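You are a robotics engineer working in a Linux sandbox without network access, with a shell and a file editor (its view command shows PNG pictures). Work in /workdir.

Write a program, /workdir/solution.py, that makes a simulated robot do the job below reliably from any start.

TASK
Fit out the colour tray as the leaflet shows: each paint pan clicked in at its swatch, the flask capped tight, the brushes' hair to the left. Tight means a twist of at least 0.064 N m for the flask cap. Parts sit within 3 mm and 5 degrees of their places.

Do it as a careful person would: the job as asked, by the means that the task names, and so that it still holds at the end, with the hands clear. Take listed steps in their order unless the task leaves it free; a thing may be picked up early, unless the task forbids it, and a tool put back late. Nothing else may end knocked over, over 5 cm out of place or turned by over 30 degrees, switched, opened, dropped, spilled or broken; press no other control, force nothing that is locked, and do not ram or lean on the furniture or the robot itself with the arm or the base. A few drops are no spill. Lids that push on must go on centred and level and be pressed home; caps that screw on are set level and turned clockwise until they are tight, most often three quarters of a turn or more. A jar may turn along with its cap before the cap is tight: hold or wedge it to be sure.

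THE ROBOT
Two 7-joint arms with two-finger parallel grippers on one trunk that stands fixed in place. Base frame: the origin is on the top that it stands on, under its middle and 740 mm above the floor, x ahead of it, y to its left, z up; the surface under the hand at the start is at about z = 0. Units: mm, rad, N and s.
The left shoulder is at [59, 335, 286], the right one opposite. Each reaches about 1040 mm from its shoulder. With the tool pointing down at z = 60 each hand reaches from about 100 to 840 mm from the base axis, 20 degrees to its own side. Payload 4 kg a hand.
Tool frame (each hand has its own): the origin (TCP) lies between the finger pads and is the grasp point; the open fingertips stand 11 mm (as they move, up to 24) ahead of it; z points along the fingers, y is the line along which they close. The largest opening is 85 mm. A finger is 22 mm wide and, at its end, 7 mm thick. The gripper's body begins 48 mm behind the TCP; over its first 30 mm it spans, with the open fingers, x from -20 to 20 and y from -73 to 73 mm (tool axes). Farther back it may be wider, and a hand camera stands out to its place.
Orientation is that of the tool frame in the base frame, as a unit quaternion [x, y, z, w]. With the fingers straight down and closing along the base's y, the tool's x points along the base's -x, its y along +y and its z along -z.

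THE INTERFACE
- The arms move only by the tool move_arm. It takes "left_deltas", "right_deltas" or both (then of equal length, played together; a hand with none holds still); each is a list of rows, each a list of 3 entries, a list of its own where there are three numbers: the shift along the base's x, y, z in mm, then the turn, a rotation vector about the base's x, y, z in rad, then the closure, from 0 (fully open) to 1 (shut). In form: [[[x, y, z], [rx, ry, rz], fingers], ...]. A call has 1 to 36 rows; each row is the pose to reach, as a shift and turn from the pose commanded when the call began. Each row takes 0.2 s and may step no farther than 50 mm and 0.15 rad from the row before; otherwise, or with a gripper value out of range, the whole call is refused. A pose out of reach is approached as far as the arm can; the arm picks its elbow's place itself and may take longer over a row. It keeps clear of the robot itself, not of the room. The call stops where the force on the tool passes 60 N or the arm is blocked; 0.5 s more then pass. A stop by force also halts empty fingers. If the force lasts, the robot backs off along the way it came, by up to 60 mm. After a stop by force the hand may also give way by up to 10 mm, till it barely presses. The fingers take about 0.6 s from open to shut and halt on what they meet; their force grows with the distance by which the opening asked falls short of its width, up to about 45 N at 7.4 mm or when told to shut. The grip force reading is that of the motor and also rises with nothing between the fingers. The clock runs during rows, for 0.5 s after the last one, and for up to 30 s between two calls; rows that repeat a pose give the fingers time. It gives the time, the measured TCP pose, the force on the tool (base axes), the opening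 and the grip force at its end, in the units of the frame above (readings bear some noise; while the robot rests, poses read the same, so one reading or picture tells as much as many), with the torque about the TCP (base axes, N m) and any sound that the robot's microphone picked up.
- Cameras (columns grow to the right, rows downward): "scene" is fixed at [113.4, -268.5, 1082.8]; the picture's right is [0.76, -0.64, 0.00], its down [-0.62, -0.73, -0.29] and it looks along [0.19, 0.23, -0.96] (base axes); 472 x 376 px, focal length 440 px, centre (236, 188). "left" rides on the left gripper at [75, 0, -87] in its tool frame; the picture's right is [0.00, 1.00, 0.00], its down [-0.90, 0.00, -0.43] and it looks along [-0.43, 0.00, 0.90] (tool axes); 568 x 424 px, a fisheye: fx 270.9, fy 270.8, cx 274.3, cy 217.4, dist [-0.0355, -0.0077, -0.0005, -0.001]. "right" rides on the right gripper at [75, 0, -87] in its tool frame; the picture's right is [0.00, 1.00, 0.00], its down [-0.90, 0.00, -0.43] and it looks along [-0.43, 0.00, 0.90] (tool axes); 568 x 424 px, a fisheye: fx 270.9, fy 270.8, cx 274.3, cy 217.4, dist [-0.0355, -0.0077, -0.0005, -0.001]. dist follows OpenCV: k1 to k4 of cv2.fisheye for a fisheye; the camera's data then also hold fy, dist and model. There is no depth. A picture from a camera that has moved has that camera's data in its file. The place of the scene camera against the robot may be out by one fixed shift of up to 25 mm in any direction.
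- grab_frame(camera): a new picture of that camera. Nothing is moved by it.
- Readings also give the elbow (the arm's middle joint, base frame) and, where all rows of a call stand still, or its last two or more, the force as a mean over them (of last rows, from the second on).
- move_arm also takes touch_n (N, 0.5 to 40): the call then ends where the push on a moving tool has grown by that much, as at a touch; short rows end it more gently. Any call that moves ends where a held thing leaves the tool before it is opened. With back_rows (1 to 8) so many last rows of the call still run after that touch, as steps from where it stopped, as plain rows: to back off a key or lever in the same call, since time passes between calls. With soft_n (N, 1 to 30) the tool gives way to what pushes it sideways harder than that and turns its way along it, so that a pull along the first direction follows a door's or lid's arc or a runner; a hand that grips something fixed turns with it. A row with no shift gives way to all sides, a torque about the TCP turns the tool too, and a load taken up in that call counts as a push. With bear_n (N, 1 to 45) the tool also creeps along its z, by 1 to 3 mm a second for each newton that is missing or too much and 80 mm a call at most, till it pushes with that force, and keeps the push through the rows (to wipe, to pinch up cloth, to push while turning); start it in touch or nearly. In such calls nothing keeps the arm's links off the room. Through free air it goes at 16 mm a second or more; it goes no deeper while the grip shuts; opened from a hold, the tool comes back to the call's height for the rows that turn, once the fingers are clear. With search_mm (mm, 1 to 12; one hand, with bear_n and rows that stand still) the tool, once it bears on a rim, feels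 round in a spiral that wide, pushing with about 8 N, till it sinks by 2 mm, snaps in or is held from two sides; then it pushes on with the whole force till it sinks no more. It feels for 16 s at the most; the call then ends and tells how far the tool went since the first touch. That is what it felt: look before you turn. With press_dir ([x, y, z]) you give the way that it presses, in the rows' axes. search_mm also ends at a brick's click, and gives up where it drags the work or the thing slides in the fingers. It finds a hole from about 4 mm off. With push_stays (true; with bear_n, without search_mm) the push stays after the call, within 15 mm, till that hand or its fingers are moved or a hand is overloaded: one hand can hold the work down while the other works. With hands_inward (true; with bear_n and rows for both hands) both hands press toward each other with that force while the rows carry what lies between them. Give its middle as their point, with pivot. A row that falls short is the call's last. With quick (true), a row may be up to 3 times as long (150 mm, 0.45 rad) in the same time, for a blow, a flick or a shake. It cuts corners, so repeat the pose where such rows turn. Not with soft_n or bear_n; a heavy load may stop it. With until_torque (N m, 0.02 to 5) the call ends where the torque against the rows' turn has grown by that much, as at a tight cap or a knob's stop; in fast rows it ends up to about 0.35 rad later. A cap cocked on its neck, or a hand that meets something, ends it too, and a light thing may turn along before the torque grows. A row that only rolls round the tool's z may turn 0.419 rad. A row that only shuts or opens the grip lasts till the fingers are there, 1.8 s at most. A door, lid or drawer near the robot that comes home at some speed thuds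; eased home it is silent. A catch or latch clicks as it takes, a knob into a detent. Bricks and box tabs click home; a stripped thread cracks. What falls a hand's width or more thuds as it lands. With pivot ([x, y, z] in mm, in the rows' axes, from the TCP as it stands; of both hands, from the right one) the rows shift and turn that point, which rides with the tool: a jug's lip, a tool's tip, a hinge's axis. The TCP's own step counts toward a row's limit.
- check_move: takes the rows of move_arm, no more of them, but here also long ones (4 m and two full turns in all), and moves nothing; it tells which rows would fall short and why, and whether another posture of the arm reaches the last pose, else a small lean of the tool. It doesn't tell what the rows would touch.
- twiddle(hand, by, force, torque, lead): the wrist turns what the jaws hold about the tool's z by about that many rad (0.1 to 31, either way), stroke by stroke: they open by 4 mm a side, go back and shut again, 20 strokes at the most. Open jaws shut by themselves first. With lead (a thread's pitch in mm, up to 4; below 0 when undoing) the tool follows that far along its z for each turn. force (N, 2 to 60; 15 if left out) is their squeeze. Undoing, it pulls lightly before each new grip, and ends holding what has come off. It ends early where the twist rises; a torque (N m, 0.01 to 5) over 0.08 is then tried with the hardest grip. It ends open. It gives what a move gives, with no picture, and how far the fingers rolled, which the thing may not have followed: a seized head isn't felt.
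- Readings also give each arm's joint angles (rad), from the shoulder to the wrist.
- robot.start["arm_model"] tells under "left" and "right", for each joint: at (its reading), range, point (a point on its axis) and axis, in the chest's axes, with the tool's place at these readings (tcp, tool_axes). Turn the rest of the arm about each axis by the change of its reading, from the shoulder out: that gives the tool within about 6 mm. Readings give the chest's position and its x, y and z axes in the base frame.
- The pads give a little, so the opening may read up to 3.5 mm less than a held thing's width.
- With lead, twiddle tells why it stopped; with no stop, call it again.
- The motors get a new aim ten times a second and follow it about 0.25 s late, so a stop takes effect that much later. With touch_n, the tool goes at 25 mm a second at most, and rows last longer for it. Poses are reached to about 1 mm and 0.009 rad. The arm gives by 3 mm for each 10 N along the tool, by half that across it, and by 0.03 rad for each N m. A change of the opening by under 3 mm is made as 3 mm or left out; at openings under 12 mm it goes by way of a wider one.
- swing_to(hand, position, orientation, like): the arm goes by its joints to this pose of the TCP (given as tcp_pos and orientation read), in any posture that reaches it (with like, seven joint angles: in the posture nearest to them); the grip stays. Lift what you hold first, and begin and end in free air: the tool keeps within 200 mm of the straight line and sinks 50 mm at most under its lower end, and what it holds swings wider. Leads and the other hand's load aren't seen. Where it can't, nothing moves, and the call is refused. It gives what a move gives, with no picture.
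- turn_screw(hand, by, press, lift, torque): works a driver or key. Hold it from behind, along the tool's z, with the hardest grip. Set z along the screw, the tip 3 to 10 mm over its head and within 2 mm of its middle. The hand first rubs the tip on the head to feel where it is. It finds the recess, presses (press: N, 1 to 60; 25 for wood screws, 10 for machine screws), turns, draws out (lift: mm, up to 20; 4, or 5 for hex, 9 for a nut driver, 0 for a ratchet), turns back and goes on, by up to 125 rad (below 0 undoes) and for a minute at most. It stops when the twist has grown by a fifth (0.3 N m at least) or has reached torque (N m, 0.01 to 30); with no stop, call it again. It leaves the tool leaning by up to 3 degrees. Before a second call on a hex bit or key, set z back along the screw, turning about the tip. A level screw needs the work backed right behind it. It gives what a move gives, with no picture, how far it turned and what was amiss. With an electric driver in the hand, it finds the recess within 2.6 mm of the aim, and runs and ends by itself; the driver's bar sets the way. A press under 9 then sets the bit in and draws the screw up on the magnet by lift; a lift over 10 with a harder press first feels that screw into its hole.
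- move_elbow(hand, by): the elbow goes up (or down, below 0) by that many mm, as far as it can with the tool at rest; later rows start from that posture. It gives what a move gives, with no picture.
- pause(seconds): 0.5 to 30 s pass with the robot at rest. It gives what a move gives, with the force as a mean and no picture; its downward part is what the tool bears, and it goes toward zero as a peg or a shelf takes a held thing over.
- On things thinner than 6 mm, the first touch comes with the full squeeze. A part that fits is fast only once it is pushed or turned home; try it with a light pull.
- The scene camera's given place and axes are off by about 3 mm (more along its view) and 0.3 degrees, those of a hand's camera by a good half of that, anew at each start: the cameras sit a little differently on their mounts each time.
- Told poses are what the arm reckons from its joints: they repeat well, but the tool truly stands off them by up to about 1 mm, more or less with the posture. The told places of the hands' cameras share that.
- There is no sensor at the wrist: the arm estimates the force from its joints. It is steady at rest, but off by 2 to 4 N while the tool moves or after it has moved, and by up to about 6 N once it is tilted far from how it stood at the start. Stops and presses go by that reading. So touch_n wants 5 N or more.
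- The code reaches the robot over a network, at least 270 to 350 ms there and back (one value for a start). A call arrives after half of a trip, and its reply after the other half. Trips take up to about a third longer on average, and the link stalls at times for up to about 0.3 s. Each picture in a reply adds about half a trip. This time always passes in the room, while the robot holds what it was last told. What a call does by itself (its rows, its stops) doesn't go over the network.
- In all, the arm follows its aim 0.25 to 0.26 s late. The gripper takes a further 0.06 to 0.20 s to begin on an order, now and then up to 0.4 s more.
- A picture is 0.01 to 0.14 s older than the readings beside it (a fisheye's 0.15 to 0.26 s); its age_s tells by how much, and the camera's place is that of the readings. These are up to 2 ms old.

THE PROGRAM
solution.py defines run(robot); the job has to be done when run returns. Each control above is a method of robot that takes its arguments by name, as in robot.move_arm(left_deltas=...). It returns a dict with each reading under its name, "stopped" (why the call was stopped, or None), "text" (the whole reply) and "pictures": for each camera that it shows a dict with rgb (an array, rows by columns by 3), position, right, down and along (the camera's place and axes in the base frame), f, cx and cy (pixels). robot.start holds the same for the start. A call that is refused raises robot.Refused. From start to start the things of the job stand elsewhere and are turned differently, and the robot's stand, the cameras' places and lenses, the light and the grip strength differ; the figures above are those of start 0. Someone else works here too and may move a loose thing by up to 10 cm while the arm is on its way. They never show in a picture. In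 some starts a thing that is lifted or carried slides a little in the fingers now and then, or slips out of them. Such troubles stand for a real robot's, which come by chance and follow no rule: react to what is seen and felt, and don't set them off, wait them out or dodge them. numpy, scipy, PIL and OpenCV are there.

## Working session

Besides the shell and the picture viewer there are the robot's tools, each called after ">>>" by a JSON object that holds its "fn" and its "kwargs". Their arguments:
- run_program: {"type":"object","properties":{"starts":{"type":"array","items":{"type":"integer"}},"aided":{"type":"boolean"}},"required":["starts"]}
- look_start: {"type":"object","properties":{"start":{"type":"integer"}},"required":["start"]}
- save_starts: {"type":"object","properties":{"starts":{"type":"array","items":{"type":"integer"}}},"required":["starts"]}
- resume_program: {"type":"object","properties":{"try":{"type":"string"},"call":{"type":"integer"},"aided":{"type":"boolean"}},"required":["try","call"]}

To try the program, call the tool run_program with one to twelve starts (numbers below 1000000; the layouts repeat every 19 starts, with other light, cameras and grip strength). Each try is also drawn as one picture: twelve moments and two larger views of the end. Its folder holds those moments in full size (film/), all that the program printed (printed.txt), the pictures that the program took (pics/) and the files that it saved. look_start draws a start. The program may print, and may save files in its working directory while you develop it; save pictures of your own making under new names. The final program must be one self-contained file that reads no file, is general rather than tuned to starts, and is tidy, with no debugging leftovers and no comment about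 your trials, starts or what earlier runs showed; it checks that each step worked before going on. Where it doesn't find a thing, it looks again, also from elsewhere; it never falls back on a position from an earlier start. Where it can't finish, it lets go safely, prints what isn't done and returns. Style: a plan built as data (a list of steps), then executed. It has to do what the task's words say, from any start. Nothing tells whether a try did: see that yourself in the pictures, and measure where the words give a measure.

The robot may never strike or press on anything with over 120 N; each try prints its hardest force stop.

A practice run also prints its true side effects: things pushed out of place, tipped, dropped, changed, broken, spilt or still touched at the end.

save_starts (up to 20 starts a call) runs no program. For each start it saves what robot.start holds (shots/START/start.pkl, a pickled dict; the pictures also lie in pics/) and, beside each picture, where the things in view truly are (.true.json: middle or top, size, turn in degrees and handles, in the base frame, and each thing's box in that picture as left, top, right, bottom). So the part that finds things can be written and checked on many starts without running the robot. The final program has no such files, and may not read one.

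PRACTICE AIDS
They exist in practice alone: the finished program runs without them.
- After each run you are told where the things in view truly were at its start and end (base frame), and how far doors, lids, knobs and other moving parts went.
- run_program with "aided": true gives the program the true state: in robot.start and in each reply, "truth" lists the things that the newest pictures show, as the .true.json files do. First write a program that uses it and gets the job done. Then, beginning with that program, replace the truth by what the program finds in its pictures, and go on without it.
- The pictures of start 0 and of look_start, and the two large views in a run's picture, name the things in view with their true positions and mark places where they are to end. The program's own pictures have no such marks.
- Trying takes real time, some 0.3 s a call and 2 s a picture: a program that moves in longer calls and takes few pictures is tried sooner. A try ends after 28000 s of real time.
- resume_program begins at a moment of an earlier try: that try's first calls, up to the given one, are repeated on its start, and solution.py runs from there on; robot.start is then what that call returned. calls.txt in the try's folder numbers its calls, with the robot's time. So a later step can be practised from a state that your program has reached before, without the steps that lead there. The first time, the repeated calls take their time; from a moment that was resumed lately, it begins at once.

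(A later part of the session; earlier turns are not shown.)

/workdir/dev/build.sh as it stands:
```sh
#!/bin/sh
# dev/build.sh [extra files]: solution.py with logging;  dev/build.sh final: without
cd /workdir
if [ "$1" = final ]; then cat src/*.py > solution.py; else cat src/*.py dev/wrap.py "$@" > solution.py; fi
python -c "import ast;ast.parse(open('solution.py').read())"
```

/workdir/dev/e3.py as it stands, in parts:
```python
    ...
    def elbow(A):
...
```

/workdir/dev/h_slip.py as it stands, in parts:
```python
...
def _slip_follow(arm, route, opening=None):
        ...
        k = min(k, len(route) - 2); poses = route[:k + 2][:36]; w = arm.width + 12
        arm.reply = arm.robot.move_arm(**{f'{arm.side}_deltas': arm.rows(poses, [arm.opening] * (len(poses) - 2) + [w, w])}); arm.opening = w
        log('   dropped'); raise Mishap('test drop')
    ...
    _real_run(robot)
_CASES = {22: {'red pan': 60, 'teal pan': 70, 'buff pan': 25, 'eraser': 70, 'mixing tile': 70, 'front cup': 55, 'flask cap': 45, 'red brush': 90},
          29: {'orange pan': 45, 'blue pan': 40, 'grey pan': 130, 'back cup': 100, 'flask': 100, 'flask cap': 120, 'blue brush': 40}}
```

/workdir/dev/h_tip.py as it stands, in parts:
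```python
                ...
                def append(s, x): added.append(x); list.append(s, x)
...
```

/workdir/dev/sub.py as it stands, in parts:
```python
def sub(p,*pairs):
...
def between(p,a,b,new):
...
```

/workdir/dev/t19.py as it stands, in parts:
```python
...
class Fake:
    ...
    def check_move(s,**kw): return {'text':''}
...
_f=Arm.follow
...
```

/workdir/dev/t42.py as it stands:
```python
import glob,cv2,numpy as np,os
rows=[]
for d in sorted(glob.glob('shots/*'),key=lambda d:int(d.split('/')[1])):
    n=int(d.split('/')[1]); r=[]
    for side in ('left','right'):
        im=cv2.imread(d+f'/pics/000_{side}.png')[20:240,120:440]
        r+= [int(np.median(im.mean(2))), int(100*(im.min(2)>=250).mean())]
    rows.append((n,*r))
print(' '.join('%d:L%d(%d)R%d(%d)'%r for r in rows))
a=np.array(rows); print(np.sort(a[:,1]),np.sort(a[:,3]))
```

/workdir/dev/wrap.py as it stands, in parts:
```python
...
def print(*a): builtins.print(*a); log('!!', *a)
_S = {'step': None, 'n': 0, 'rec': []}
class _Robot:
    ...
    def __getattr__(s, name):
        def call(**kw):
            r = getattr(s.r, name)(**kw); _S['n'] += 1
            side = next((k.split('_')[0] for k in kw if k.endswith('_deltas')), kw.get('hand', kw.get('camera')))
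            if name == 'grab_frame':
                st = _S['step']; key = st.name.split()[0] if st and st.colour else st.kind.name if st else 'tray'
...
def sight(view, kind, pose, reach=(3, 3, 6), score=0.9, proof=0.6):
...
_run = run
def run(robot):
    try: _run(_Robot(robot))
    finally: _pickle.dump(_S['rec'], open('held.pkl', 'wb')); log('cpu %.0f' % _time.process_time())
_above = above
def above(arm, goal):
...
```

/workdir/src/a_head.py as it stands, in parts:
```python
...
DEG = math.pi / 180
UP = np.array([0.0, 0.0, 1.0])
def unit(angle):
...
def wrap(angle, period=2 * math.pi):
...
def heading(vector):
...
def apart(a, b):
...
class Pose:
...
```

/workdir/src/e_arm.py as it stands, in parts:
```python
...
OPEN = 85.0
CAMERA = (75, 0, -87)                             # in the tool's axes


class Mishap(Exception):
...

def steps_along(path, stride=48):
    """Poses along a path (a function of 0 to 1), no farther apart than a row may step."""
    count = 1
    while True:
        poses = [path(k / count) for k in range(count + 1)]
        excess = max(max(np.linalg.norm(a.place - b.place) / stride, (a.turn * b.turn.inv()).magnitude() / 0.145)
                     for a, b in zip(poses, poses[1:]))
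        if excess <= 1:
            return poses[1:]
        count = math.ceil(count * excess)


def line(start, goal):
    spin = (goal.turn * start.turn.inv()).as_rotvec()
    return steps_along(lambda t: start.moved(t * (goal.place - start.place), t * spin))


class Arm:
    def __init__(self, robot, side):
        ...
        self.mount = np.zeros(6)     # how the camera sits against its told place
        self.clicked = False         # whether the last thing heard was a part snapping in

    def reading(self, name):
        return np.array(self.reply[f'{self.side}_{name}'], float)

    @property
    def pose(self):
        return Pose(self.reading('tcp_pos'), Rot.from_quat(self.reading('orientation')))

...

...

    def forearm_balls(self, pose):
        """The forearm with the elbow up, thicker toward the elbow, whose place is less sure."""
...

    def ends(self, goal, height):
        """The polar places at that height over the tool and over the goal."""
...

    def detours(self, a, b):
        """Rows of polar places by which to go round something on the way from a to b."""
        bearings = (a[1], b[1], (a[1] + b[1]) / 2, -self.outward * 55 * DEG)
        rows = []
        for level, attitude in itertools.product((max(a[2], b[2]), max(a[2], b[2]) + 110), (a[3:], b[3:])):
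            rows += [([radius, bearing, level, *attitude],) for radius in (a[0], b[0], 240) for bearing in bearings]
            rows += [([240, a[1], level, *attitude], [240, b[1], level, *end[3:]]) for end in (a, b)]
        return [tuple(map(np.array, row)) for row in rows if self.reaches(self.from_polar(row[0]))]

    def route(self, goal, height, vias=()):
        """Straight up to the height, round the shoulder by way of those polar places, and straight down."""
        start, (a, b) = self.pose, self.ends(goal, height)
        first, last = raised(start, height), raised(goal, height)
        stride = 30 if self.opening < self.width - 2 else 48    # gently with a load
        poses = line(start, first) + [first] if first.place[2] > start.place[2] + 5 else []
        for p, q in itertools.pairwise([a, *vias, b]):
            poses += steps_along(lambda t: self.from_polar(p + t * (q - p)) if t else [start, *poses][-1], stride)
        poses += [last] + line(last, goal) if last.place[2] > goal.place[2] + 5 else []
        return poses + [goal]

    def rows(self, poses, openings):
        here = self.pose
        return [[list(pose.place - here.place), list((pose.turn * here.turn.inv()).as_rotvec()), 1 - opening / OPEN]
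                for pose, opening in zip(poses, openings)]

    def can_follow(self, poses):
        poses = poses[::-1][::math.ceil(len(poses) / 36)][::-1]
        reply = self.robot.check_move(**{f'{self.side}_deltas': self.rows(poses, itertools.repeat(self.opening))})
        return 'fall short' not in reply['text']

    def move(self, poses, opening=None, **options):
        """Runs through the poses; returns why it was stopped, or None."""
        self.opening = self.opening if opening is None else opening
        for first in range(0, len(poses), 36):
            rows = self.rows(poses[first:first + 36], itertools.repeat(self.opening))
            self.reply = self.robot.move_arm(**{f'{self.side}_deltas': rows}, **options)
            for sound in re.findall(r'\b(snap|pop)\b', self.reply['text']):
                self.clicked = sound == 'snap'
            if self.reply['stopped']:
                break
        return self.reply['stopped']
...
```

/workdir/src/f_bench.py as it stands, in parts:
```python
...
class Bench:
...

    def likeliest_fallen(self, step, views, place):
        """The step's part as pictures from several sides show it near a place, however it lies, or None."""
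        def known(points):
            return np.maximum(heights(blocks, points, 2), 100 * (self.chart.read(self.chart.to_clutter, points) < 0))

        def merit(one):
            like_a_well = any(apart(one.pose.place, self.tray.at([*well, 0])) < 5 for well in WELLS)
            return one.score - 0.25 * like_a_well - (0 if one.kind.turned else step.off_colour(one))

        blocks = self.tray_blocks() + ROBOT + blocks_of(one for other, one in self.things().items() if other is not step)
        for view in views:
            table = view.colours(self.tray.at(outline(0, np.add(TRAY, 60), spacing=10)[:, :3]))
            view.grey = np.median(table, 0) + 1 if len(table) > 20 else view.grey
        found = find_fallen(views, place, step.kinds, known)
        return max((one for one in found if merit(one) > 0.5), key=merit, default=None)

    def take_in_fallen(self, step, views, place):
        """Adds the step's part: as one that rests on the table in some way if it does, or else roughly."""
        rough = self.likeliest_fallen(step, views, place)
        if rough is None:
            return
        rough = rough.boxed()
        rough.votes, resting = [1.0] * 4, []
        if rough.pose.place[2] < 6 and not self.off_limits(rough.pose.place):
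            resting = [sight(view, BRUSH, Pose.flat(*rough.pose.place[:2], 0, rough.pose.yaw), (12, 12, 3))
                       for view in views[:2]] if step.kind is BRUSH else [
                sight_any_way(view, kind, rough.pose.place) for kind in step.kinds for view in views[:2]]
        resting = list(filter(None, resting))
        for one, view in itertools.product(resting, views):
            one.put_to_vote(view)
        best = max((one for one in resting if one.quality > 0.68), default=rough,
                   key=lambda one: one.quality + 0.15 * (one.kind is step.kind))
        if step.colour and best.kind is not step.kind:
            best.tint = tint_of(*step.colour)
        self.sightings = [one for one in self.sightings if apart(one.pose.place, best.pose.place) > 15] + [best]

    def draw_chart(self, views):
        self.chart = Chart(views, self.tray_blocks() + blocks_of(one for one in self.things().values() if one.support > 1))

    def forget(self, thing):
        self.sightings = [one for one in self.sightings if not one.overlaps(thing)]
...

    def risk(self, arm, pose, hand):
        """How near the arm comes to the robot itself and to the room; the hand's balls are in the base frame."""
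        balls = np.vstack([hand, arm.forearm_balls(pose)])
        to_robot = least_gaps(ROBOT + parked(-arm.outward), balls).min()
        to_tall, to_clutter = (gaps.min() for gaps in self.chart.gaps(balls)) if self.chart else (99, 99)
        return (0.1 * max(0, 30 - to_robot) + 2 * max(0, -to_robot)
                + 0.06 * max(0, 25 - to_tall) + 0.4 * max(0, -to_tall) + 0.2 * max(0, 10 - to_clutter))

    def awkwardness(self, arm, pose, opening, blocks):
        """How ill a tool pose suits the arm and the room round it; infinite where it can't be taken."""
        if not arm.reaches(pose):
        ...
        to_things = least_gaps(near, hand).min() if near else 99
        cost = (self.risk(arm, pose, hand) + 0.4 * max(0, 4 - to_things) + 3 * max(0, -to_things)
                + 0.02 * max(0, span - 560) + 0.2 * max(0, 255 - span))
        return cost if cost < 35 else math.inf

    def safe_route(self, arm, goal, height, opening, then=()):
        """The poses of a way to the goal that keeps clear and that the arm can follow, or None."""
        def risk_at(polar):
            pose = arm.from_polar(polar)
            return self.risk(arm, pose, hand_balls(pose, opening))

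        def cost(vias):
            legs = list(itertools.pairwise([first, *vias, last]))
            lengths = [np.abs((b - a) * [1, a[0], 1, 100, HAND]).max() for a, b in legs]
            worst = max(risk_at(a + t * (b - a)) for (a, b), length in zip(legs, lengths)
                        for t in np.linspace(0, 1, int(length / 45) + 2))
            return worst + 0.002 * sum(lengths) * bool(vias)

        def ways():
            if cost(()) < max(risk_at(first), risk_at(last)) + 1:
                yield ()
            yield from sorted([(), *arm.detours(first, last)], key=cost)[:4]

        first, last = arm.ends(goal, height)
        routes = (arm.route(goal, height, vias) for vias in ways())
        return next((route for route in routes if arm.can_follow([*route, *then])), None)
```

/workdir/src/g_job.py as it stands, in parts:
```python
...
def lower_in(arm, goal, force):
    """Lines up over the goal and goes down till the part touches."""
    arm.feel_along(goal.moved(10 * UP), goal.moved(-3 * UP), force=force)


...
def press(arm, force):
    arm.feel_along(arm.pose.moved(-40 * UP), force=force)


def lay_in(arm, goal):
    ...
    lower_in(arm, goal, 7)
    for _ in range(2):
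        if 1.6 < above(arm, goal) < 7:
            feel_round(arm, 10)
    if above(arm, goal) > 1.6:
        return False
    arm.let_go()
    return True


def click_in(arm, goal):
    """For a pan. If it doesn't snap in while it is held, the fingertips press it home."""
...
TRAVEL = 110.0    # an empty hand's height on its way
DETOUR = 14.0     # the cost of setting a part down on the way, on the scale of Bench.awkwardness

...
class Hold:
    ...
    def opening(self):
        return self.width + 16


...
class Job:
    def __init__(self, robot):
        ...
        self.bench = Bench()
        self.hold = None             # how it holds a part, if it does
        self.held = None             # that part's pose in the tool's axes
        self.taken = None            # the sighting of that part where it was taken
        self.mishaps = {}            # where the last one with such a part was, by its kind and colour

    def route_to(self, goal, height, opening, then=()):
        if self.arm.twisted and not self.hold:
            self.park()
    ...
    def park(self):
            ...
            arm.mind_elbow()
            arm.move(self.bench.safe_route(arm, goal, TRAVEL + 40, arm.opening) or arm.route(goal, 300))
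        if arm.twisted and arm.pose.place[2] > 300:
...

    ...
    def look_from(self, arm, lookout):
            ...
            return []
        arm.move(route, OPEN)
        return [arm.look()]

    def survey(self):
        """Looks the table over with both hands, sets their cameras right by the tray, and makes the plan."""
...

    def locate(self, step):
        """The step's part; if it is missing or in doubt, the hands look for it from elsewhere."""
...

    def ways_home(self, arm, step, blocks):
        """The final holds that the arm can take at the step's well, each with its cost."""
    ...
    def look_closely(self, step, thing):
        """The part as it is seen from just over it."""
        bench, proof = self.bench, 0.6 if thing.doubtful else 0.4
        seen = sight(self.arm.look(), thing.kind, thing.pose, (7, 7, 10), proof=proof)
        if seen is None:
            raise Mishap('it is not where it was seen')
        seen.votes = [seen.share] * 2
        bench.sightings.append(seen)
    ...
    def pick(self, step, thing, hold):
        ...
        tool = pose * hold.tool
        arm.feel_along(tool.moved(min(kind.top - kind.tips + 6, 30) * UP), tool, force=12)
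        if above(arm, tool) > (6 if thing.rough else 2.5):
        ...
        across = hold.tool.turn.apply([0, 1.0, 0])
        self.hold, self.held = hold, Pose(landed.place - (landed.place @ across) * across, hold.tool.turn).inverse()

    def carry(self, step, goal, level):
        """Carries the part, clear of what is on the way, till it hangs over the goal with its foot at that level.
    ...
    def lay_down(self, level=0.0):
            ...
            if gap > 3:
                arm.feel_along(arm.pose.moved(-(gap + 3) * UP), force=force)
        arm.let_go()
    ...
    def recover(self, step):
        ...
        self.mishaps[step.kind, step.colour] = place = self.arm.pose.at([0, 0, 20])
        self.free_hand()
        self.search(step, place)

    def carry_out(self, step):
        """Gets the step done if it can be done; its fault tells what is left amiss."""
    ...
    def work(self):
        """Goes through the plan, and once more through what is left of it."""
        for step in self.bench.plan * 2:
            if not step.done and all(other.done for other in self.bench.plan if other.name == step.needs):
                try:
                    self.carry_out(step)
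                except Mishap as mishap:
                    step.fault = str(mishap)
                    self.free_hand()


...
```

View /workdir/v/a.png

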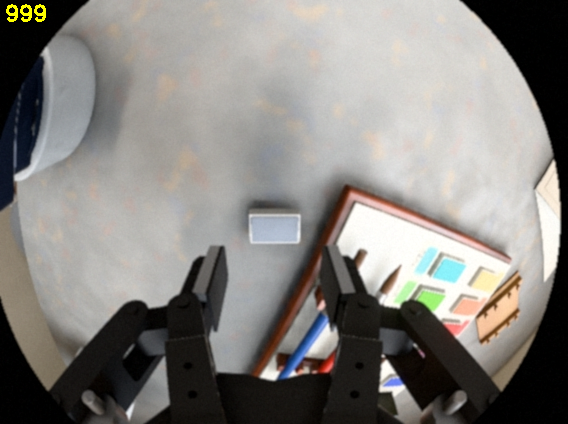

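```bash
cd /workdir
cat dev/sub.py; cat > /tmp/e1.py <<'E'
exec(open('dev/sub.py').read())
A='src/e_arm.py'
between(A,'def steps_along','class Arm:','''def steps_along(path, stride=48):
    """Poses along a path (a function of 0 to 1), no farther apart than a row may step."""
    count = 1
    while True:
        poses = [path(k / count) for k in range(count + 1)]
        excess = max(max(np.linalg.norm(a.place - b.place) / stride, (a.turn * b.turn.inv()).magnitude() / 0.145)
                     for a, b in itertools.pairwise(poses))
        if excess <= 1:
            return poses[1:]
        count = math.ceil(count * excess)


def line(start, goal):
    spin = (goal.turn * start.turn.inv()).as_rotvec()
    return steps_along(lambda t: start.moved(t * (goal.place - start.place), t * spin))


''')
sub(A,'''        self.clicked = False         # whether the last thing heard was a part snapping in
''','''        self.clicked = False         # whether the last thing heard was a part snapping in
        self.load = NO_LOAD          # what it holds, as balls in the tool's axes
''')
sub(A,'''CAMERA = (75, 0, -87)                             # in the tool's axes
''','''CAMERA = (75, 0, -87)                             # in the tool's axes
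NO_LOAD = np.zeros((0, 4))
''')
between(A,'    def forearm_balls','    def ends','''    def elbow(self, wrist):
        """Where the elbow stands when it is up; both from the shoulder."""
        span = min(np.linalg.norm(wrist), UPPER_ARM + FOREARM - 1)
        bend = math.acos((UPPER_ARM ** 2 + span ** 2 - FOREARM ** 2) / (2 * UPPER_ARM * span))
        rise = math.atan2(wrist[2], math.hypot(*wrist[:2])) + bend
        return UPPER_ARM * (math.cos(rise) * unit(heading(wrist)) + math.sin(rise) * UP)

    def skew(self, pose):
        """How far the forearm must roll for the tool to lean sideways. The arm tends to swing its elbow instead."""
        wrist, ahead = self.wrist(pose), pose.turn.apply(UP)
        side = unit(heading(wrist) + math.pi / 2)
        return math.atan2(ahead @ side, ahead @ np.cross(side, wrist - self.elbow(wrist)) / FOREARM)

    def other_balls(self, pose):
        """The load, and the forearm, which is thicker toward the elbow, whose place is less sure."""
        wrist = self.wrist(pose)
        forearm = self.elbow(wrist) - wrist
        load = [(*pose.at(ball[:3]), ball[3]) for ball in self.load]
        return np.array(load + [(*(self.shoulder + wrist + t * forearm), 48 + 25 * t) for t in (0.25, 0.5, 0.75, 1)])

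''')
between(A,'    def detours','    @property\n    def twisted','''    def detours(self, a, b):
        """Rows of polar places by which to go round something on the way from a to b."""
        radii = (a[0], b[0], max(240, min(a[0], b[0]) - 90), 240)
        bearings = (a[1], b[1], (a[1] + b[1]) / 2, -self.outward * 55 * DEG)
        rows = []
        for level, attitude in itertools.product((max(a[2], b[2]), max(a[2], b[2]) + 110), (a[3:], b[3:])):
            rows += [((radius, bearing, level, *attitude),) for radius in radii for bearing in bearings]
            rows += [((radius, a[1], level, *attitude), (radius, b[1], level, *end[3:]))
                     for radius in radii[2:] for end in (a, b)]
        return [tuple(map(np.array, row)) for row in dict.fromkeys(rows) if self.reaches(self.from_polar(row[0]))]

    def route(self, goal, height, vias=()):
        """Straight up to the height, round the shoulder by way of those polar places, and straight down."""
        start, (a, b) = self.pose, self.ends(goal, height)
        stride = 30 if len(self.load) else 48
        poses = [raised(start, height)] * 2 if height > start.place[2] + 5 else []
        for p, q in itertools.pairwise([a, *vias, b]):
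            poses += steps_along(lambda t: self.from_polar(p + t * (q - p)), stride)
        return poses + [raised(goal, height), goal, goal] if height > goal.place[2] + 5 else poses + [goal]

    def rows(self, poses):
        """The poses as the robot takes them; a turn of over half a circle keeps its way round."""
        here, spin, rows = self.pose, np.zeros(3), []
        for pose in poses:
            short = (pose.turn * here.turn.inv()).as_rotvec()
            long = short * (1 - 2 * math.pi / (np.linalg.norm(short) + 1e-9))
            spin = min(short, long, key=lambda way: np.linalg.norm(way - spin))
            rows.append([list(pose.place - here.place), list(spin), 1 - self.opening / OPEN])
        return {f'{self.side}_deltas': rows}

    def can_follow(self, poses):
        poses = poses[::-1][::math.ceil(len(poses) / 36)][::-1]
        return 'fall short' not in self.robot.check_move(**self.rows(poses))['text']

    def move(self, poses, opening=None, **options):
        """Runs straight from pose to pose; returns why it was stopped, or None."""
        self.opening = self.opening if opening is None else opening
        poses = [pose for leg in itertools.pairwise([self.pose, *poses]) for pose in line(*leg)]
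        for first in range(0, len(poses), 36):
            try:
                self.reply = self.robot.move_arm(**self.rows(poses[first:first + 36]), **options)
            except self.robot.Refused as refusal:
                raise Mishap(f'a move was refused: {refusal}') from None
            for sound in re.findall(r'\\b(snap|pop)\\b', self.reply['text']):
                self.clicked = sound == 'snap'
            if self.reply['stopped']:
                break
        return self.reply['stopped']

    def rise(self, by):
        self.move([self.pose.moved(by * UP)])

    def let_go(self):
        here, self.load = self.pose, NO_LOAD
        self.move([here, here.moved(35 * UP)], min(OPEN, self.width + 11))

    def grip(self, opening):
        self.move([self.pose], opening)

    def travel(self, route, opening=None):
        """Runs through the poses; in stages, with an eye on the elbow, where the skew changes."""
        skew = self.skew(self.pose)
        stages = itertools.groupby(route, lambda pose: int((self.skew(pose) - skew) / (18 * DEG)))
        for number, (_, poses) in enumerate(stages):
            if number:
                self.mind_elbow(inward=130, outward=40)
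            if self.move(list(poses), opening):
                break
        return self.reply['stopped']

    def follow(self, route, opening=None):
        """The same, but it raises a Mishap unless it arrives."""
        stopped = self.travel(route, opening)
        if stopped and 'left the tool' in stopped:
            raise Mishap('it slipped out of the fingers')
        miss = route[-1].inverse() * self.pose
        if stopped or np.linalg.norm(miss.place) > 6 or miss.turn.magnitude() > 0.06:
            raise Mishap(f'the {self.side} hand did not arrive')

''')
B='src/f_bench.py'
between(B,'    def risk(self','\n\n\n' if False else '    def awkwardness','''    def risk(self, arm, pose, hand):
        """How near the arm comes to the robot itself and to the room; the hand's balls are in the base frame."""
        balls = np.vstack([hand, arm.other_balls(pose)])
        to_robot = least_gaps(ROBOT + parked(-arm.outward), balls).min()
        to_tall, to_clutter = (gaps.min() for gaps in self.chart.gaps(balls)) if self.chart else (99, 99)
        return (0.1 * max(0, 30 - to_robot) + 2 * max(0, -to_robot) + 0.2 * max(0, 10 - to_clutter)
                + 0.015 * max(0, 60 - to_tall) + 0.05 * max(0, 25 - to_tall) + 0.4 * max(0, -to_tall)
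                + 0.08 * max(0, abs(arm.skew(pose)) / DEG - 35))

''')
sub(B,'''        cost = (self.risk(arm, pose, hand) + 0.4 * max(0, 4 - to_things) + 3 * max(0, -to_things)
''','''        cost = (self.risk(arm, pose, hand) + 0.4 * max(0, 4 - to_things) + (8 - 3 * to_things) * (to_things < 0)
''')
s=open(B).read(); k=s.index('    def safe_route')
open(B,'w').write(s[:k]+'''    def safe_route(self, arm, goal, height, opening, then=()):
        """The poses of a way to the goal that keeps clear and that the arm can follow, or None."""
        def risks_by(vias):
            """The risks at even steps along the way."""
            polars = [first]
            for a, b in itertools.pairwise([first, *vias, last]):
                polars += list(np.linspace(a, b, int(np.abs((b - a) * [1, a[0], 1, 100, HAND]).max() / 45) + 2)[1:])
            return [self.risk(arm, pose, hand_balls(pose, opening)) for pose in map(arm.from_polar, polars)]

        def cost(vias):
            risks = risks_by(vias)
            return max(risks) + 0.25 * sum(risks) + 0.09 * len(risks) + 0.3 * len(vias)

        def ways():
            risks = risks_by(())
            if sum(risks) < 2 * (risks[0] + risks[-1]) + 1 and max(risks) < max(risks[0], risks[-1]) + 0.5:
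                yield ()
            yield from sorted([(), *arm.detours(first, last)], key=cost)[:4]

        first, last = arm.ends(goal, height)
        routes = (arm.route(goal, height, vias) for vias in ways())
        return next((route for route in routes if arm.can_follow([*route, *then])), None)


''')
between(B,'    def likeliest_fallen','    def draw_chart','''    def likeliest_fallen(self, step, views, place):
        """The step's part as pictures from several sides show it near a place, however it lies, or None."""
        def known(points):
            taken = (self.chart.read(self.chart.to_clutter, points) < 0) | (self.chart.read(self.chart.to_tall, points) < -20)
            return np.maximum(heights(blocks, points, 2), 100 * taken)

        def merit(one):
            like_a_well = any(apart(one.pose.place, self.tray.at([*well, 0])) < 5 for well in WELLS)
            return one.score - 0.25 * like_a_well - (0 if one.kind.turned else step.off_colour(one))

        blocks = self.tray_blocks() + ROBOT + blocks_of(one for other, one in self.things().items() if other is not step)
        for view in views:
            table = view.colours(self.tray.at(outline(0, np.add(TRAY, 60), spacing=10)[:, :3]))
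            view.grey = np.median(table, 0) + 1 if len(table) > 20 else view.grey
        found = find_fallen(views, place, step.kinds, known)
        return max((one for one in found if merit(one) > 0.5), key=merit, default=None)

    def ways_of_resting(self, step, views, pose):
        """Good sightings of the step's part as it may rest on the table near this pose."""
        if step.kind is BRUSH:
            found = [sight(view, BRUSH, pose, (12, 12, 3)) for view in views[:2]]
        else:
            found = [sight_any_way(view, kind, pose.place) for kind in step.kinds for view in views[:2]]
        found = list(filter(None, found))
        for one, view in itertools.product(found, views):
            one.put_to_vote(view)
        found += [one for one in self.sightings if one.kind is step.kind and apart(one.pose.place, pose.place) < 5]
        return [one for one in found if one.quality > 0.68]

    def take_in_fallen(self, step, views, place):
        """Adds the step's part: as one that rests on the table in some way if it does, or else roughly."""
        fallen = self.likeliest_fallen(step, views, place)
        if fallen is None:
            return
        fallen.votes = [1.0] * 4
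        best = fallen.boxed()
        if best.pose.place[2] < 6 and not self.off_limits(best.pose.place):
            pose = Pose.flat(*best.pose.place[:2], 0, best.pose.yaw)
            level = fallen.pose.place[2] < 4 and fallen.pose.turn.apply(UP)[2] > 0.99
            best = max(self.ways_of_resting(step, views, pose), default=replace(fallen, pose=pose) if level else best,
                       key=lambda one: one.quality + 0.15 * (one.kind is step.kind))
        if step.colour and best.kind is not step.kind:
            best.tint = tint_of(*step.colour)
        self.sightings = [one for one in self.sightings if apart(one.pose.place, best.pose.place) > 15] + [best]

''')
G='src/g_job.py'
sub(G,'arm.feel_along(goal.moved(10 * UP), goal.moved(-3 * UP), force=force)','arm.move([goal.moved(10 * UP), goal.moved(-3 * UP)], touch_n=force)',
 'arm.feel_along(arm.pose.moved(-40 * UP), force=force)','arm.move([arm.pose.moved(-40 * UP)], touch_n=force)',
 'arm.feel_along(tool.moved(min(kind.top - kind.tips + 6, 30) * UP), tool, force=12)','arm.move([tool.moved(min(kind.top - kind.tips + 6, 30) * UP), tool], touch_n=12)',
 'arm.feel_along(arm.pose.moved(-(gap + 3) * UP), force=force)','arm.move([arm.pose.moved(-(gap + 3) * UP)], touch_n=force)',
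 'return self.width + 16','return self.width + 13',
 'arm.move(self.bench.safe_route(arm, goal, TRAVEL + 40, arm.opening) or arm.route(goal, 300))','arm.travel(self.bench.safe_route(arm, goal, TRAVEL + 40, arm.opening) or arm.route(goal, 300))',
 '''        arm.move(route, OPEN)
        return [arm.look()]

    def survey''','''        arm.travel(route, OPEN)
        return [arm.look()]

    def survey''',
 '''                arm.move(route, OPEN)
''','''                arm.travel(route, OPEN)
''',
 '''        self.hold = None
        arm.move(line(arm.pose, raised(arm.pose, TRAVEL)))''','''        self.hold, arm.load = None, NO_LOAD
        arm.move([raised(arm.pose, TRAVEL)])''',
 '''hold.tool.turn).inverse()
''','''hold.tool.turn).inverse()
        arm.load = with_radius(self.held.at(outline(kind.top / 2, kind.size, spacing=40)[:, :3]), kind.top / 2)
''',
 '''        self.mishaps = {}            # where the last one with such a part was, by its kind and colour
''','''        self.mishaps = {}            # where the last one with such a part was, by its kind and colour
        self.lookouts = []           # those from which no hand has looked since the last mishap
        self.unseen = None           # where the last close look showed nothing
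''')
between(G,'    def locate(self','    def ways_home','''    def renew_lookouts(self):
        self.lookouts = [(arm, lookout) for arm in self.arms for lookout in MORE_LOOKOUTS + LOOKOUTS
                         if self.bench.awkwardness(arm, arm.station(*lookout), OPEN, []) < 6]

    def locate(self, step):
        """The step's part; if it is missing or in doubt, the hands look for it from elsewhere."""
        places, checks = self.places_to_search(step), 3
        while True:
            thing = self.bench.things().get(step)
            if thing and not (thing.doubtful and checks and self.lookouts):
                return thing
            if thing:
                checks -= 1
                self.lookouts.sort(key=lambda way: apart(way[0].station(*way[1]).at([75, 0, 220]), thing.pose.place))
            elif places:
                self.search(step, places.pop(0))
                continue
            elif self.lookouts:
                self.lookouts.sort(key=lambda way: way[0] is not self.arm)
            else:
                raise Mishap('it was not found')
            self.bench.take_in(self.look_from(*self.lookouts.pop(0)))

''')
sub(G,'''        """The part as it is seen from just over it."""
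        bench, proof = self.bench, 0.6 if thing.doubtful else 0.4
        seen = sight(self.arm.look(), thing.kind, thing.pose, (7, 7, 10), proof=proof)
        if seen is None:
            raise Mishap('it is not where it was seen')
''','''        """The part as it is seen from just over it, or as a search saw it where that look has failed before."""
        bench, proof = self.bench, 0.6 if thing.doubtful else 0.4
        seen = sight(self.arm.look(), thing.kind, thing.pose, (7, 7, 10), proof=proof)
        if seen is None and self.unseen is not None and apart(self.unseen, thing.pose.place) < 6:
            return thing
        if seen is None:
            self.unseen = thing.pose.place
            raise Mishap('it is not where it was seen')
''',
'''        self.free_hand()
        self.search(step, place)
''','''        self.free_hand()
        self.renew_lookouts()
        self.search(step, place)
''',
'''        for step in self.bench.plan * 2:
            if not step.done and all(other.done for other in self.bench.plan if other.name == step.needs):
                try:
                    self.carry_out(step)
                except Mishap as mishap:
                    step.fault = str(mishap)
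                    self.free_hand()
''','''        for _ in range(2):
            self.renew_lookouts()
            for step in self.bench.plan:
                if not step.done and all(other.done for other in self.bench.plan if other.name == step.needs):
                    try:
                        self.carry_out(step)
                    except Mishap as mishap:
                        step.fault = str(mishap)
                        self.free_hand()
''')
sub('dev/h_slip.py',"""        arm.reply = arm.robot.move_arm(**{f'{arm.side}_deltas': arm.rows(poses, [arm.opening] * (len(poses) - 2) + [w, w])}); arm.opening = w""",
"""        poses = [p for leg in itertools.pairwise([arm.pose, *poses]) for p in line(*leg)][:36]; rows = arm.rows(poses)
        for row in rows[arm.side + '_deltas'][-2:]: row[2] = 1 - w / 85
        arm.reply = arm.robot.move_arm(**rows); arm.opening = w""")
sub('dev/wrap.py',"""            r = getattr(s.r, name)(**kw); _S['n'] += 1
""","""            r = getattr(s.r, name)(**kw); _S['n'] += 1
            if r.get('time_s', 0) > _S['cap']: raise SystemError('time cap')
""","_S = {'step': None, 'n': 0, 'rec': []}","_S = {'step': None, 'n': 0, 'rec': [], 'cap': 1500}",
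"""    try: _run(_Robot(robot))
""","""    try: _run(_Robot(robot))
    except SystemError: print('time cap')
""")
E
python /tmp/e1.py && dev/build.sh && grep -n 'feel_along\|forearm_balls' src/*.py dev/t19.py dev/wrap.py; timeout 550 python dev/t19.py 10 12 5 3 2>&1 | cut -c1-900
```

```text
def sub(p,*pairs):
    s=open(p).read()
    for a,b in zip(pairs[::2],pairs[1::2]):
        assert s.count(a)==1,(p,a,s.count(a)); s=s.replace(a,b)
    open(p,'w').write(s)
def between(p,a,b,new):
    s=open(p).read(); i=s.index(a); j=s.index(b,i) if b else len(s); open(p,'w').write(s[:i]+new+s[j:])
10 9s+23s rows 1242 orange(190,213)r | red pa(504,-12)r | pink p(334,141)r | purple(518,89)r aw1.8 | RISK8.2@[101  24 110] | blue p(97,13)r 29°->(160,120) | blue p(160,120)r | teal p(239,176)r | green (446,158)r | buff p(195,43)r | via | via | mixing(531,-457)r->(400,100) | mixing(400,100)l | via | front (195,-432)r 16°->(320,-440) | front (320,-440)r | RISK2.6@[  92 -142   92] | RISK2.6@[  92 -142   94] | flask(92,-142)l aw2.8 | RISK11.6@[ 167 -336  110] | flask (161,-342)l 23°->(160,-160) | flask (160,-160)l | red br(509,-119)l aw1.9 | blue b(476,-118)l
12 12s+36s rows 1432 via | via | orange(0,216)l 23°->(400,300) | orange(400,300)l | pink p(168,124)r | via | via | RISK7.0@[154 210 110] | RISK7.0@[154 210  76] | teal p(154,210)r aw7.0 | grey p(28,120)l 42°->(240,120) | grey p(240,120)l | mixing(132,-493)r 36°->(280,160) | mixing(280,160)l | via | via | front (484,-340)r 8°->(360,120) | front (360,120)l | via | via | flask(-26,-105)r aw2.1 | via | via | flask (20,-231)r 29°->(340,-380) | flask (340,-380)r
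5 11s+28s rows 1271 via | via | RISK21.3@[ 34 232 105] | orange(-10,280)l 36°->(360,280) | orange(360,280)l | RISK2.7@[ 96 177 110] | RISK2.7@[ 96 177  76] | pink p(96,177)r aw4.9 | via | blue p(156,178)r | teal p(217,229)r | green (240,286)r aw2.8 | buff p(229,167)r | umber (286,289)r aw2.2 | grey p(166,267)r 16°->(220,200) | grey p(220,200)r | black (353,159)r | RISK12.3@[ 198 -252  110] | RISK12.3@[ 198 -252   69] | eraser(198,-252)l aw13.1 | mixing(295,-338)r aw2.7 | back c(150,-457)r 23°->(320,-420) | back c(320,-420)r | via | via | flask(12,-109)r 42° aw1.9->(340,-260) | flask(340,-260)r | flask (184,-388)r 23°->(340,-360) | flask (340,-360)r
3 9s+17s rows 1190 yellow(294,318)l aw2.8 | orange(198,339)l 23°->(340,340) | orange(340,340)l | pink p(263,224)r | blue p(111,128)r | teal p(183,258)r 16°->(140,100) | teal p(140,100)r | buff p(198,149)r | back c(285,-331)r 8°->(340,-320) | back c(340,-320)r | front (219,-234)l | flask(152,-155)l | flask (151,-243)l 16°->(200,-180) | flask (200,-180)l | red br?(523,20)l | blue b(482,20)l
```

```bash
cd /workdir && python - <<'E'
exec(open('dev/sub.py').read())
between('dev/t19.py',"    if r>2.5:","    _f(A,route","""    if r>2.5:
        p=max(route,key=lambda p:B.risk(A,p,hand_balls(p,opening or A.opening))); b=np.vstack([hand_balls(p,opening or A.opening),A.other_balls(p)])
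        g=[k.gaps(b).min() for k in ROBOT+parked(-A.outward)]
        out.append('RISK%.1f@%s rob%d:%d tall%d clut%d skew%d'%(r,p.place.astype(int),np.argmin(g),min(g),*[x.min() for x in B.chart.gaps(b)],A.skew(p)/DEG))
""")
E
(timeout 280 python dev/t19.py 10 12 2>&1 | tr '|' '\n' | grep -A1 RISK | tr '\n' '|') & (timeout 280 python dev/t19.py 5 2 2>&1 | tr '|' '\n' | grep -A1 RISK| tr '\n' '|' > /tmp/o2); wait; echo; cat /tmp/o2
```

```text
 RISK8.2@[101  24 110] rob2:-2 tall473 clut156 skew5 | blue p(97,13)r 29°->(160,120) |--| RISK2.6@[  92 -142   92] rob1:3 tall467 clut344 skew0 | RISK2.6@[  92 -142   94] rob1:4 tall472 clut344 skew0 | flask(92,-142)l aw2.8 | RISK11.6@[ 167 -336  110] rob6:-4 tall339 clut292 skew-25 | flask (161,-342)l 23°->(160,-160) |--| RISK7.0@[154 210 110] rob6:-1 tall154 clut63 skew0 | RISK7.0@[154 210  76] rob6:-1 tall149 clut43 skew0 | teal p(154,210)r aw7.0 |
 RISK21.3@[ 34 232 105] rob1:-8 tall248 clut172 skew-1 | orange(-10,280)l 36°->(360,280) |--| RISK2.7@[ 96 177 110] rob1:2 tall217 clut99 skew0 | RISK2.7@[ 96 177  76] rob1:3 tall204 clut99 skew0 | pink p(96,177)r aw4.9 |--| RISK12.3@[ 198 -252  110] rob6:-4 tall242 clut192 skew0 | RISK12.3@[ 198 -252   69] rob6:-4 tall244 clut192 skew0 | eraser(198,-252)l aw13.1 |--| RISK17.0@[299 626  52] rob3:241 tall-13 clut-33 skew0 | via | RISK10.5@[299 626  69] rob3:242 tall1 clut-32 skew0 | orange?(299,626)l aw22.1 | RISK12.3@[429 538  52] rob3:260 tall-18 clut1 skew0 | RISK11.5@[429 538  69] rob3:261 tall-18 clut4 skew0 | purple(429,538)l aw14.7 |
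```

>>> {"fn": "save_starts", "kwargs": {"starts": [1020,1021,1022,1023,1024,1025,1026,1027,1028,1029,1030,1031,1032,1033,1034,1035,1036,1037,1038,1039]}}

```text
shots/1020: start.pkl, pics/000_scene.true.json, pics/000_right.true.json, pics/000_left.true.json
shots/1021: start.pkl, pics/000_scene.true.json, pics/000_right.true.json, pics/000_left.true.json
shots/1022: start.pkl, pics/000_scene.true.json, pics/000_right.true.json, pics/000_left.true.json
shots/1023: start.pkl, pics/000_scene.true.json, pics/000_right.true.json, pics/000_left.true.json
shots/1024: start.pkl, pics/000_scene.true.json, pics/000_right.true.json, pics/000_left.true.json
shots/1025: start.pkl, pics/000_scene.true.json, pics/000_right.true.json, pics/000_left.true.json
shots/1026: start.pkl, pics/000_scene.true.json, pics/000_right.true.json, pics/000_left.true.json
shots/1027: start.pkl, pics/000_scene.true.json, pics/000_right.true.json, pics/000_left.true.json
shots/1028: start.pkl, pics/000_scene.true.json, pics/000_right.true.json, pics/000_left.true.json
shots/1029: start.pkl, pics/000_scene.true.json, pics/000_right.true.json, pics/000_left.true.json
shots/1030: start.pkl, pics/000_scene.true.json, pics/000_right.true.json, pics/000_left.true.json
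shots/1031: start.pkl, pics/000_scene.true.json, pics/000_right.true.json, pics/000_left.true.json
shots/1032: start.pkl, pics/000_scene.true.json, pics/000_right.true.json, pics/000_left.true.json
shots/1033: start.pkl, pics/000_scene.true.json, pics/000_right.true.json, pics/000_left.true.json
shots/1034: start.pkl, pics/000_scene.true.json, pics/000_right.true.json, pics/000_left.true.json
shots/1035: start.pkl, pics/000_scene.true.json, pics/000_right.true.json, pics/000_left.true.json
shots/1036: start.pkl, pics/000_scene.true.json, pics/000_right.true.json, pics/000_left.true.json
shots/1037: start.pkl, pics/000_scene.true.json, pics/000_right.true.json, pics/000_left.true.json
shots/1038: start.pkl, pics/000_scene.true.json, pics/000_right.true.json, pics/000_left.true.json
shots/1039: start.pkl, pics/000_scene.true.json, pics/000_right.true.json, pics/000_left.true.json
```

>>> {"fn": "save_starts", "kwargs": {"starts": [1040,1041,1042,1043,1044,1045,1046,1047,1048,1049,1050,1051,1052,1053,1054,1055,1056,1057,1058,1059]}}

```text
shots/1040: start.pkl, pics/000_scene.true.json, pics/000_right.true.json, pics/000_left.true.json
shots/1041: start.pkl, pics/000_scene.true.json, pics/000_right.true.json, pics/000_left.true.json
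shots/1042: start.pkl, pics/000_scene.true.json, pics/000_right.true.json, pics/000_left.true.json
shots/1043: start.pkl, pics/000_scene.true.json, pics/000_right.true.json, pics/000_left.true.json
shots/1044: start.pkl, pics/000_scene.true.json, pics/000_right.true.json, pics/000_left.true.json
shots/1045: start.pkl, pics/000_scene.true.json, pics/000_right.true.json, pics/000_left.true.json
shots/1046: start.pkl, pics/000_scene.true.json, pics/000_right.true.json, pics/000_left.true.json
shots/1047: start.pkl, pics/000_scene.true.json, pics/000_right.true.json, pics/000_left.true.json
shots/1048: start.pkl, pics/000_scene.true.json, pics/000_right.true.json, pics/000_left.true.json
shots/1049: start.pkl, pics/000_scene.true.json, pics/000_right.true.json, pics/000_left.true.json
shots/1050: start.pkl, pics/000_scene.true.json, pics/000_right.true.json, pics/000_left.true.json
shots/1051: start.pkl, pics/000_scene.true.json, pics/000_right.true.json, pics/000_left.true.json
shots/1052: start.pkl, pics/000_scene.true.json, pics/000_right.true.json, pics/000_left.true.json
shots/1053: start.pkl, pics/000_scene.true.json, pics/000_right.true.json, pics/000_left.true.json
shots/1054: start.pkl, pics/000_scene.true.json, pics/000_right.true.json, pics/000_left.true.json
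shots/1055: start.pkl, pics/000_scene.true.json, pics/000_right.true.json, pics/000_left.true.json
shots/1056: start.pkl, pics/000_scene.true.json, pics/000_right.true.json, pics/000_left.true.json
shots/1057: start.pkl, pics/000_scene.true.json, pics/000_right.true.json, pics/000_left.true.json
shots/1058: start.pkl, pics/000_scene.true.json, pics/000_right.true.json, pics/000_left.true.json
shots/1059: start.pkl, pics/000_scene.true.json, pics/000_right.true.json, pics/000_left.true.json
```

```bash
cd /workdir && python dev/t42.py | cut -c600-
```

```text
3:L153(0)R113(0) 1014:L98(0)R120(0) 1015:L156(0)R121(0) 1016:L146(0)R132(15) 1017:L157(3)R98(0) 1018:L180(0)R139(0) 1019:L122(0)R76(1) 1020:L160(1)R124(0) 1021:L129(0)R117(0) 1022:L138(0)R66(0) 1023:L179(6)R145(15) 1024:L135(0)R132(14) 1025:L148(0)R73(1) 1026:L127(0)R108(0) 1027:L148(0)R107(0) 1028:L144(0)R125(0) 1029:L183(6)R120(0) 1030:L185(13)R120(0) 1031:L128(0)R80(0) 1032:L157(0)R129(12) 1033:L195(6)R112(0) 1034:L137(0)R111(0) 1035:L156(0)R120(0) 1036:L131(0)R75(0) 1037:L163(1)R113(0) 1038:L147(0)R104(0) 1039:L125(0)R94(0) 1040:L179(10)R132(0) 1041:L134(0)R114(0) 1042:L141(0)R139(0) 1043:L137(0)R112(0) 1044:L163(0)R99(0) 1045:L150(0)R131(0) 1046:L141(0)R123(0) 1047:L158(0)R150(10) 1048:L150(0)R108(0) 1049:L156(0)R84(0) 1050:L131(0)R109(0) 1051:L119(0)R113(8) 1052:L136(0)R123(0) 1053:L164(3)R125(0) 1054:L158(3)R105(0) 1055:L148(0)R97(1) 1056:L179(11)R114(0) 1057:L129(0)R63(0) 1058:L156(6)R105(0) 1059:L181(5)R118(0)
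```

```bash
cd /workdir && cat > dev/h_roll.py <<'E'

def _run(robot):
    job = Job(robot); arm = job.arms[0]
    for lookout in [LOOKOUTS[0], (10, 300, 240, 330, -15), (10, 300, 240, 30, 25)]:
        job.look_from(arm, lookout)
E
sed -i 's/^DETOUR = 14.0 /DETOUR = 12.0 /' src/g_job.py; dev/build.sh dev/h_roll.py
```

```text
(no output)
```

>>> {"fn": "run_program", "kwargs": {"starts": [29], "aided": true}}

```text
start 29: the program ran to its end; ended at 32 s after 13 calls; force stops 0; side effects: none; picture: runs/025_start29/film.png
truly, at the start (base frame, mm): colour tray middle [331.0, -150.0, 17.0], turned -92.0 degrees; square water flask middle [93.0, -142.0, 26.0], turned -162.0 degrees; brass dipper cup middle [490.0, -345.0, 14.0], turned 55.0 degrees; brass dipper cup middle [196.0, -432.0, 14.0], turned -60.0 degrees; putty eraser middle [341.0, -448.0, 8.0], turned 22.0 degrees; china mixing tile middle [533.0, -457.0, 8.0], turned -47.0 degrees; red pocket brush middle [510.0, -119.0, 16.0], turned -91.0 degrees; blue pocket brush middle [473.0, -118.0, 16.0], turned -91.0 degrees; yellow paint pan middle [260.0, 41.0, 6.0], turned -103.0 degrees; orange paint pan middle [190.0, 214.0, 6.0], turned 167.0 degrees; red paint pan middle [506.0, -12.0, 6.0], turned -116.0 degrees; pink paint pan middle [335.0, 142.0, 6.0], turned 78.0 degrees; purple paint pan middle [520.0, 92.0, 6.0], turned -88.0 degrees; blue paint pan middle [97.0, 16.0, 6.0], turned 157.0 degrees; teal paint pan middle [240.0, 177.0, 6.0], turned -31.0 degrees; green paint pan middle [449.0, 159.0, 6.0], turned -98.0 degrees
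truly, at the end (base frame, mm): colour tray middle [331.0, -150.0, 17.0], turned -92.0 degrees; square water flask middle [93.0, -142.0, 26.0], turned -162.0 degrees; brass dipper cup middle [490.0, -345.0, 14.0], turned 55.0 degrees; brass dipper cup middle [196.0, -432.0, 14.0], turned -60.0 degrees; putty eraser middle [341.0, -448.0, 8.0], turned 22.0 degrees; china mixing tile middle [533.0, -457.0, 8.0], turned -47.0 degrees; red pocket brush middle [510.0, -119.0, 16.0], turned -91.0 degrees; blue pocket brush middle [473.0, -118.0, 16.0], turned -91.0 degrees; yellow paint pan middle [260.0, 41.0, 6.0], turned -103.0 degrees; orange paint pan middle [190.0, 214.0, 6.0], turned 167.0 degrees; red paint pan middle [506.0, -12.0, 6.0], turned -116.0 degrees; pink paint pan middle [335.0, 142.0, 6.0], turned 78.0 degrees; purple paint pan middle [520.0, 92.0, 6.0], turned -88.0 degrees; blue paint pan middle [97.0, 16.0, 6.0], turned 157.0 degrees; teal paint pan middle [240.0, 177.0, 6.0], turned -31.0 degrees; green paint pan middle [449.0, 159.0, 6.0], turned -98.0 degrees
```

```bash
cd /workdir && cut -c1-200 runs/022_start29/log.txt
```

```text
cut: runs/022_start29/log.txt: No such file or directory
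```

```bash
cd /workdir && cut -c1-200 runs/025_start29/log.txt
```

```text
#2 3.4 l 12  [369.7 330.6 520.3] [37.   0.1] w 85.2 F [ 0.8 -2.3 -0.2] Mz -0.36   q [ 12   2  14  64   0 113 144]
#4 11.8 r 36  [ 305.  -377.   241.7] [-61.3  -0.1] w 85.2 F [-0.4 -1.7 -0.8] Mz -0.04   q [ -6  -3   4 122   0  60 129]
#5 13.2 r 3  [ 296.6 -371.7  240.8] [-45.4  -0. ] w 85.2 F [ 0.6  2.7 -0.1] Mz 0.09   q [ -5  -4   4 124   0  60 144]
#6 pic right [('colour t', [331.0, -150.0, 17.0], -92.0, 0)]
#8 21.8 r 35  [ 355.8 -278.   239.5] [ 40.1 -14.9] w 85.2 F [-2.3 -0.7  0.2] Mz -0.03   q [ -16   -4  -15  125  -14   47 -129]
#9 pic right [('colour t', [331.0, -150.0, 17.0], -92.0, 0)]
#11 30.6 r 36  [ 362.1 -263.7  240.2] [-28.3  24. ] w 85.2 F [ 0.  -0.5  0.5] Mz -0.02   q [-35  28 -53  99   5  79 132]
#12 31.8 r 2  [ 355.5 -278.4  240.4] [-19.8  24.9] w 85.2 F [-1.4 -2.8  1.3] Mz -0.43   q [-35  30 -54  98   8  82 138]
#13 pic right [('colour t', [331.0, -150.0, 17.0], -92.0, 0)]
cpu 2
```

```bash
cd /workdir && cat dev/t30.py; python dev/t30.py 021_start29 | cut -c1-600 | tail -20
```

```text
exec(open('dev/lib.py').read())
S=pickle.load(open('shots/0/start.pkl','rb')); M=S['arm_model']; chest=np.array([0,0,285.7])
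def fk(side,q):
    T=Pose(np.zeros(3),Rot.identity()); pts=[]
    m=M[side]; J=[dict(point=p,axis=a,at=t) for p,a,t in zip(m['point'],m['axis'],m['at'])]
    for j,a in zip(J,q):
        p=np.array(j['point'],float); R=Rot.from_rotvec(np.array(j['axis'])*(a-j['at'])); pts.append(T.at(p)+chest)
        T=T*Pose(p-R.apply(p),R)
    return np.array(pts)
if __name__=='__main__':
  for run in sys.argv[1:]:
    for l in open(f'runs/{run}/log.txt'):
        g=re.match(r'#(\d+) ([\d.]+) ([lr]) (\w+) .*?(\[[^]]*\]) (\[[^]]*\]) w .* q (\[.*\])',l)
        if not g: continue
        side={'l':'left','r':'right'}[g[3]]; out=1 if g[3]=='l' else -1
        q=np.radians(np.array(g[7].strip('[]').split(),float)); P=fk(side,q); yl=np.array(g[6].strip('[]').split(),float)
        pose=Pose(np.array(g[5].strip('[]').split(),float),tool_turn(*np.radians(yl))); sh=np.array([60,330*out,286]); w=pose.at([0,0,-HAND])-sh
        aside=(P[3]-sh)@unit(heading(w)+math.pi/2)*out
        if (abs(yl[1])>28 or P[3][1]*out>440 or P[3][0]<-20) and g[4] not in '12': print(g[1],g[3],g[4],'tcp',pose.place.astype(int),yl.astype(int),'wrist',(w+sh).astype(int),'r %d'%np.hypot(*w[:2]),'elbow',P[3].astype(int),'aside %d'%aside,'BLOCK' if 'blocked' in l else '')
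211 l 6 tcp [107  12  48] [-201  -29] wrist [251 -42 317] r 418 elbow [164  73 602] aside -24 
216 l 7 tcp [192 -20  90] [-180  -30] wrist [347 -20 358] r 453 elbow [197 102 611] aside -37 
751 r 7 tcp [ 106 -137   87] [-164  -36] wrist [282 -89 337] r 327 elbow [136 -85 619] aside -109 
756 r 8 tcp [163  11  83] [-153  -35] wrist [324  92 334] r 498 elbow [132 -18 559] aside -104 
844 r 6 tcp [165 111  71] [-60  35] wrist [256 -46 321] r 345 elbow [ 188 -118  625] aside -14 
852 r 6 tcp [376 101  57] [-29 -38] wrist [211 196 301] r 547 elbow [107   8 531] aside -48 
883 r 5 tcp [ 172 -338   55] [-157  -30] wrist [ 317 -278  322] r 262 elbow [ 270 -195  624] aside -90 
888 r 8 tcp [ 282 -392   81] [-176  -30] wrist [ 436 -382  349] r 380 elbow [ 315 -249  610] aside -115 
972 r 6 tcp [125 160 168] [-239    4] wrist [113 180 477] r 512 elbow [-31 -71 605] aside -117 
```

```bash
cd /workdir && python - <<'E'
exec(open('dev/sub.py').read())
between('src/e_arm.py','    def travel','    def follow','''    def travel(self, route, opening=None):
        """Runs through the poses; in stages, with an eye on the elbow, where the way is long or the skew changes."""
        def stage_of(k):
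            return k // 24, int((self.skew(route[k]) - skew) / (18 * DEG))

        skew = self.skew(self.pose)
        for number, (_, stage) in enumerate(itertools.groupby(range(len(route)), stage_of)):
            if number:
                self.mind_elbow(inward=150, outward=40)
            if self.move([route[k] for k in stage], opening):
                break
        return self.reply['stopped']

''')
s=open('dev/h_slip.py').read(); s=s[:s.index('_CASES = ')]+"""_CASES = {1033: {'flask': 110, 'back cup': 90}, 1057: {'grey pan': 120, 'flask cap': 150, 'front cup': 200}}
"""
open('dev/h_slip.py','w').write(s)
E
dev/build.sh dev/h_slip.py
```

```text
(no output)
```

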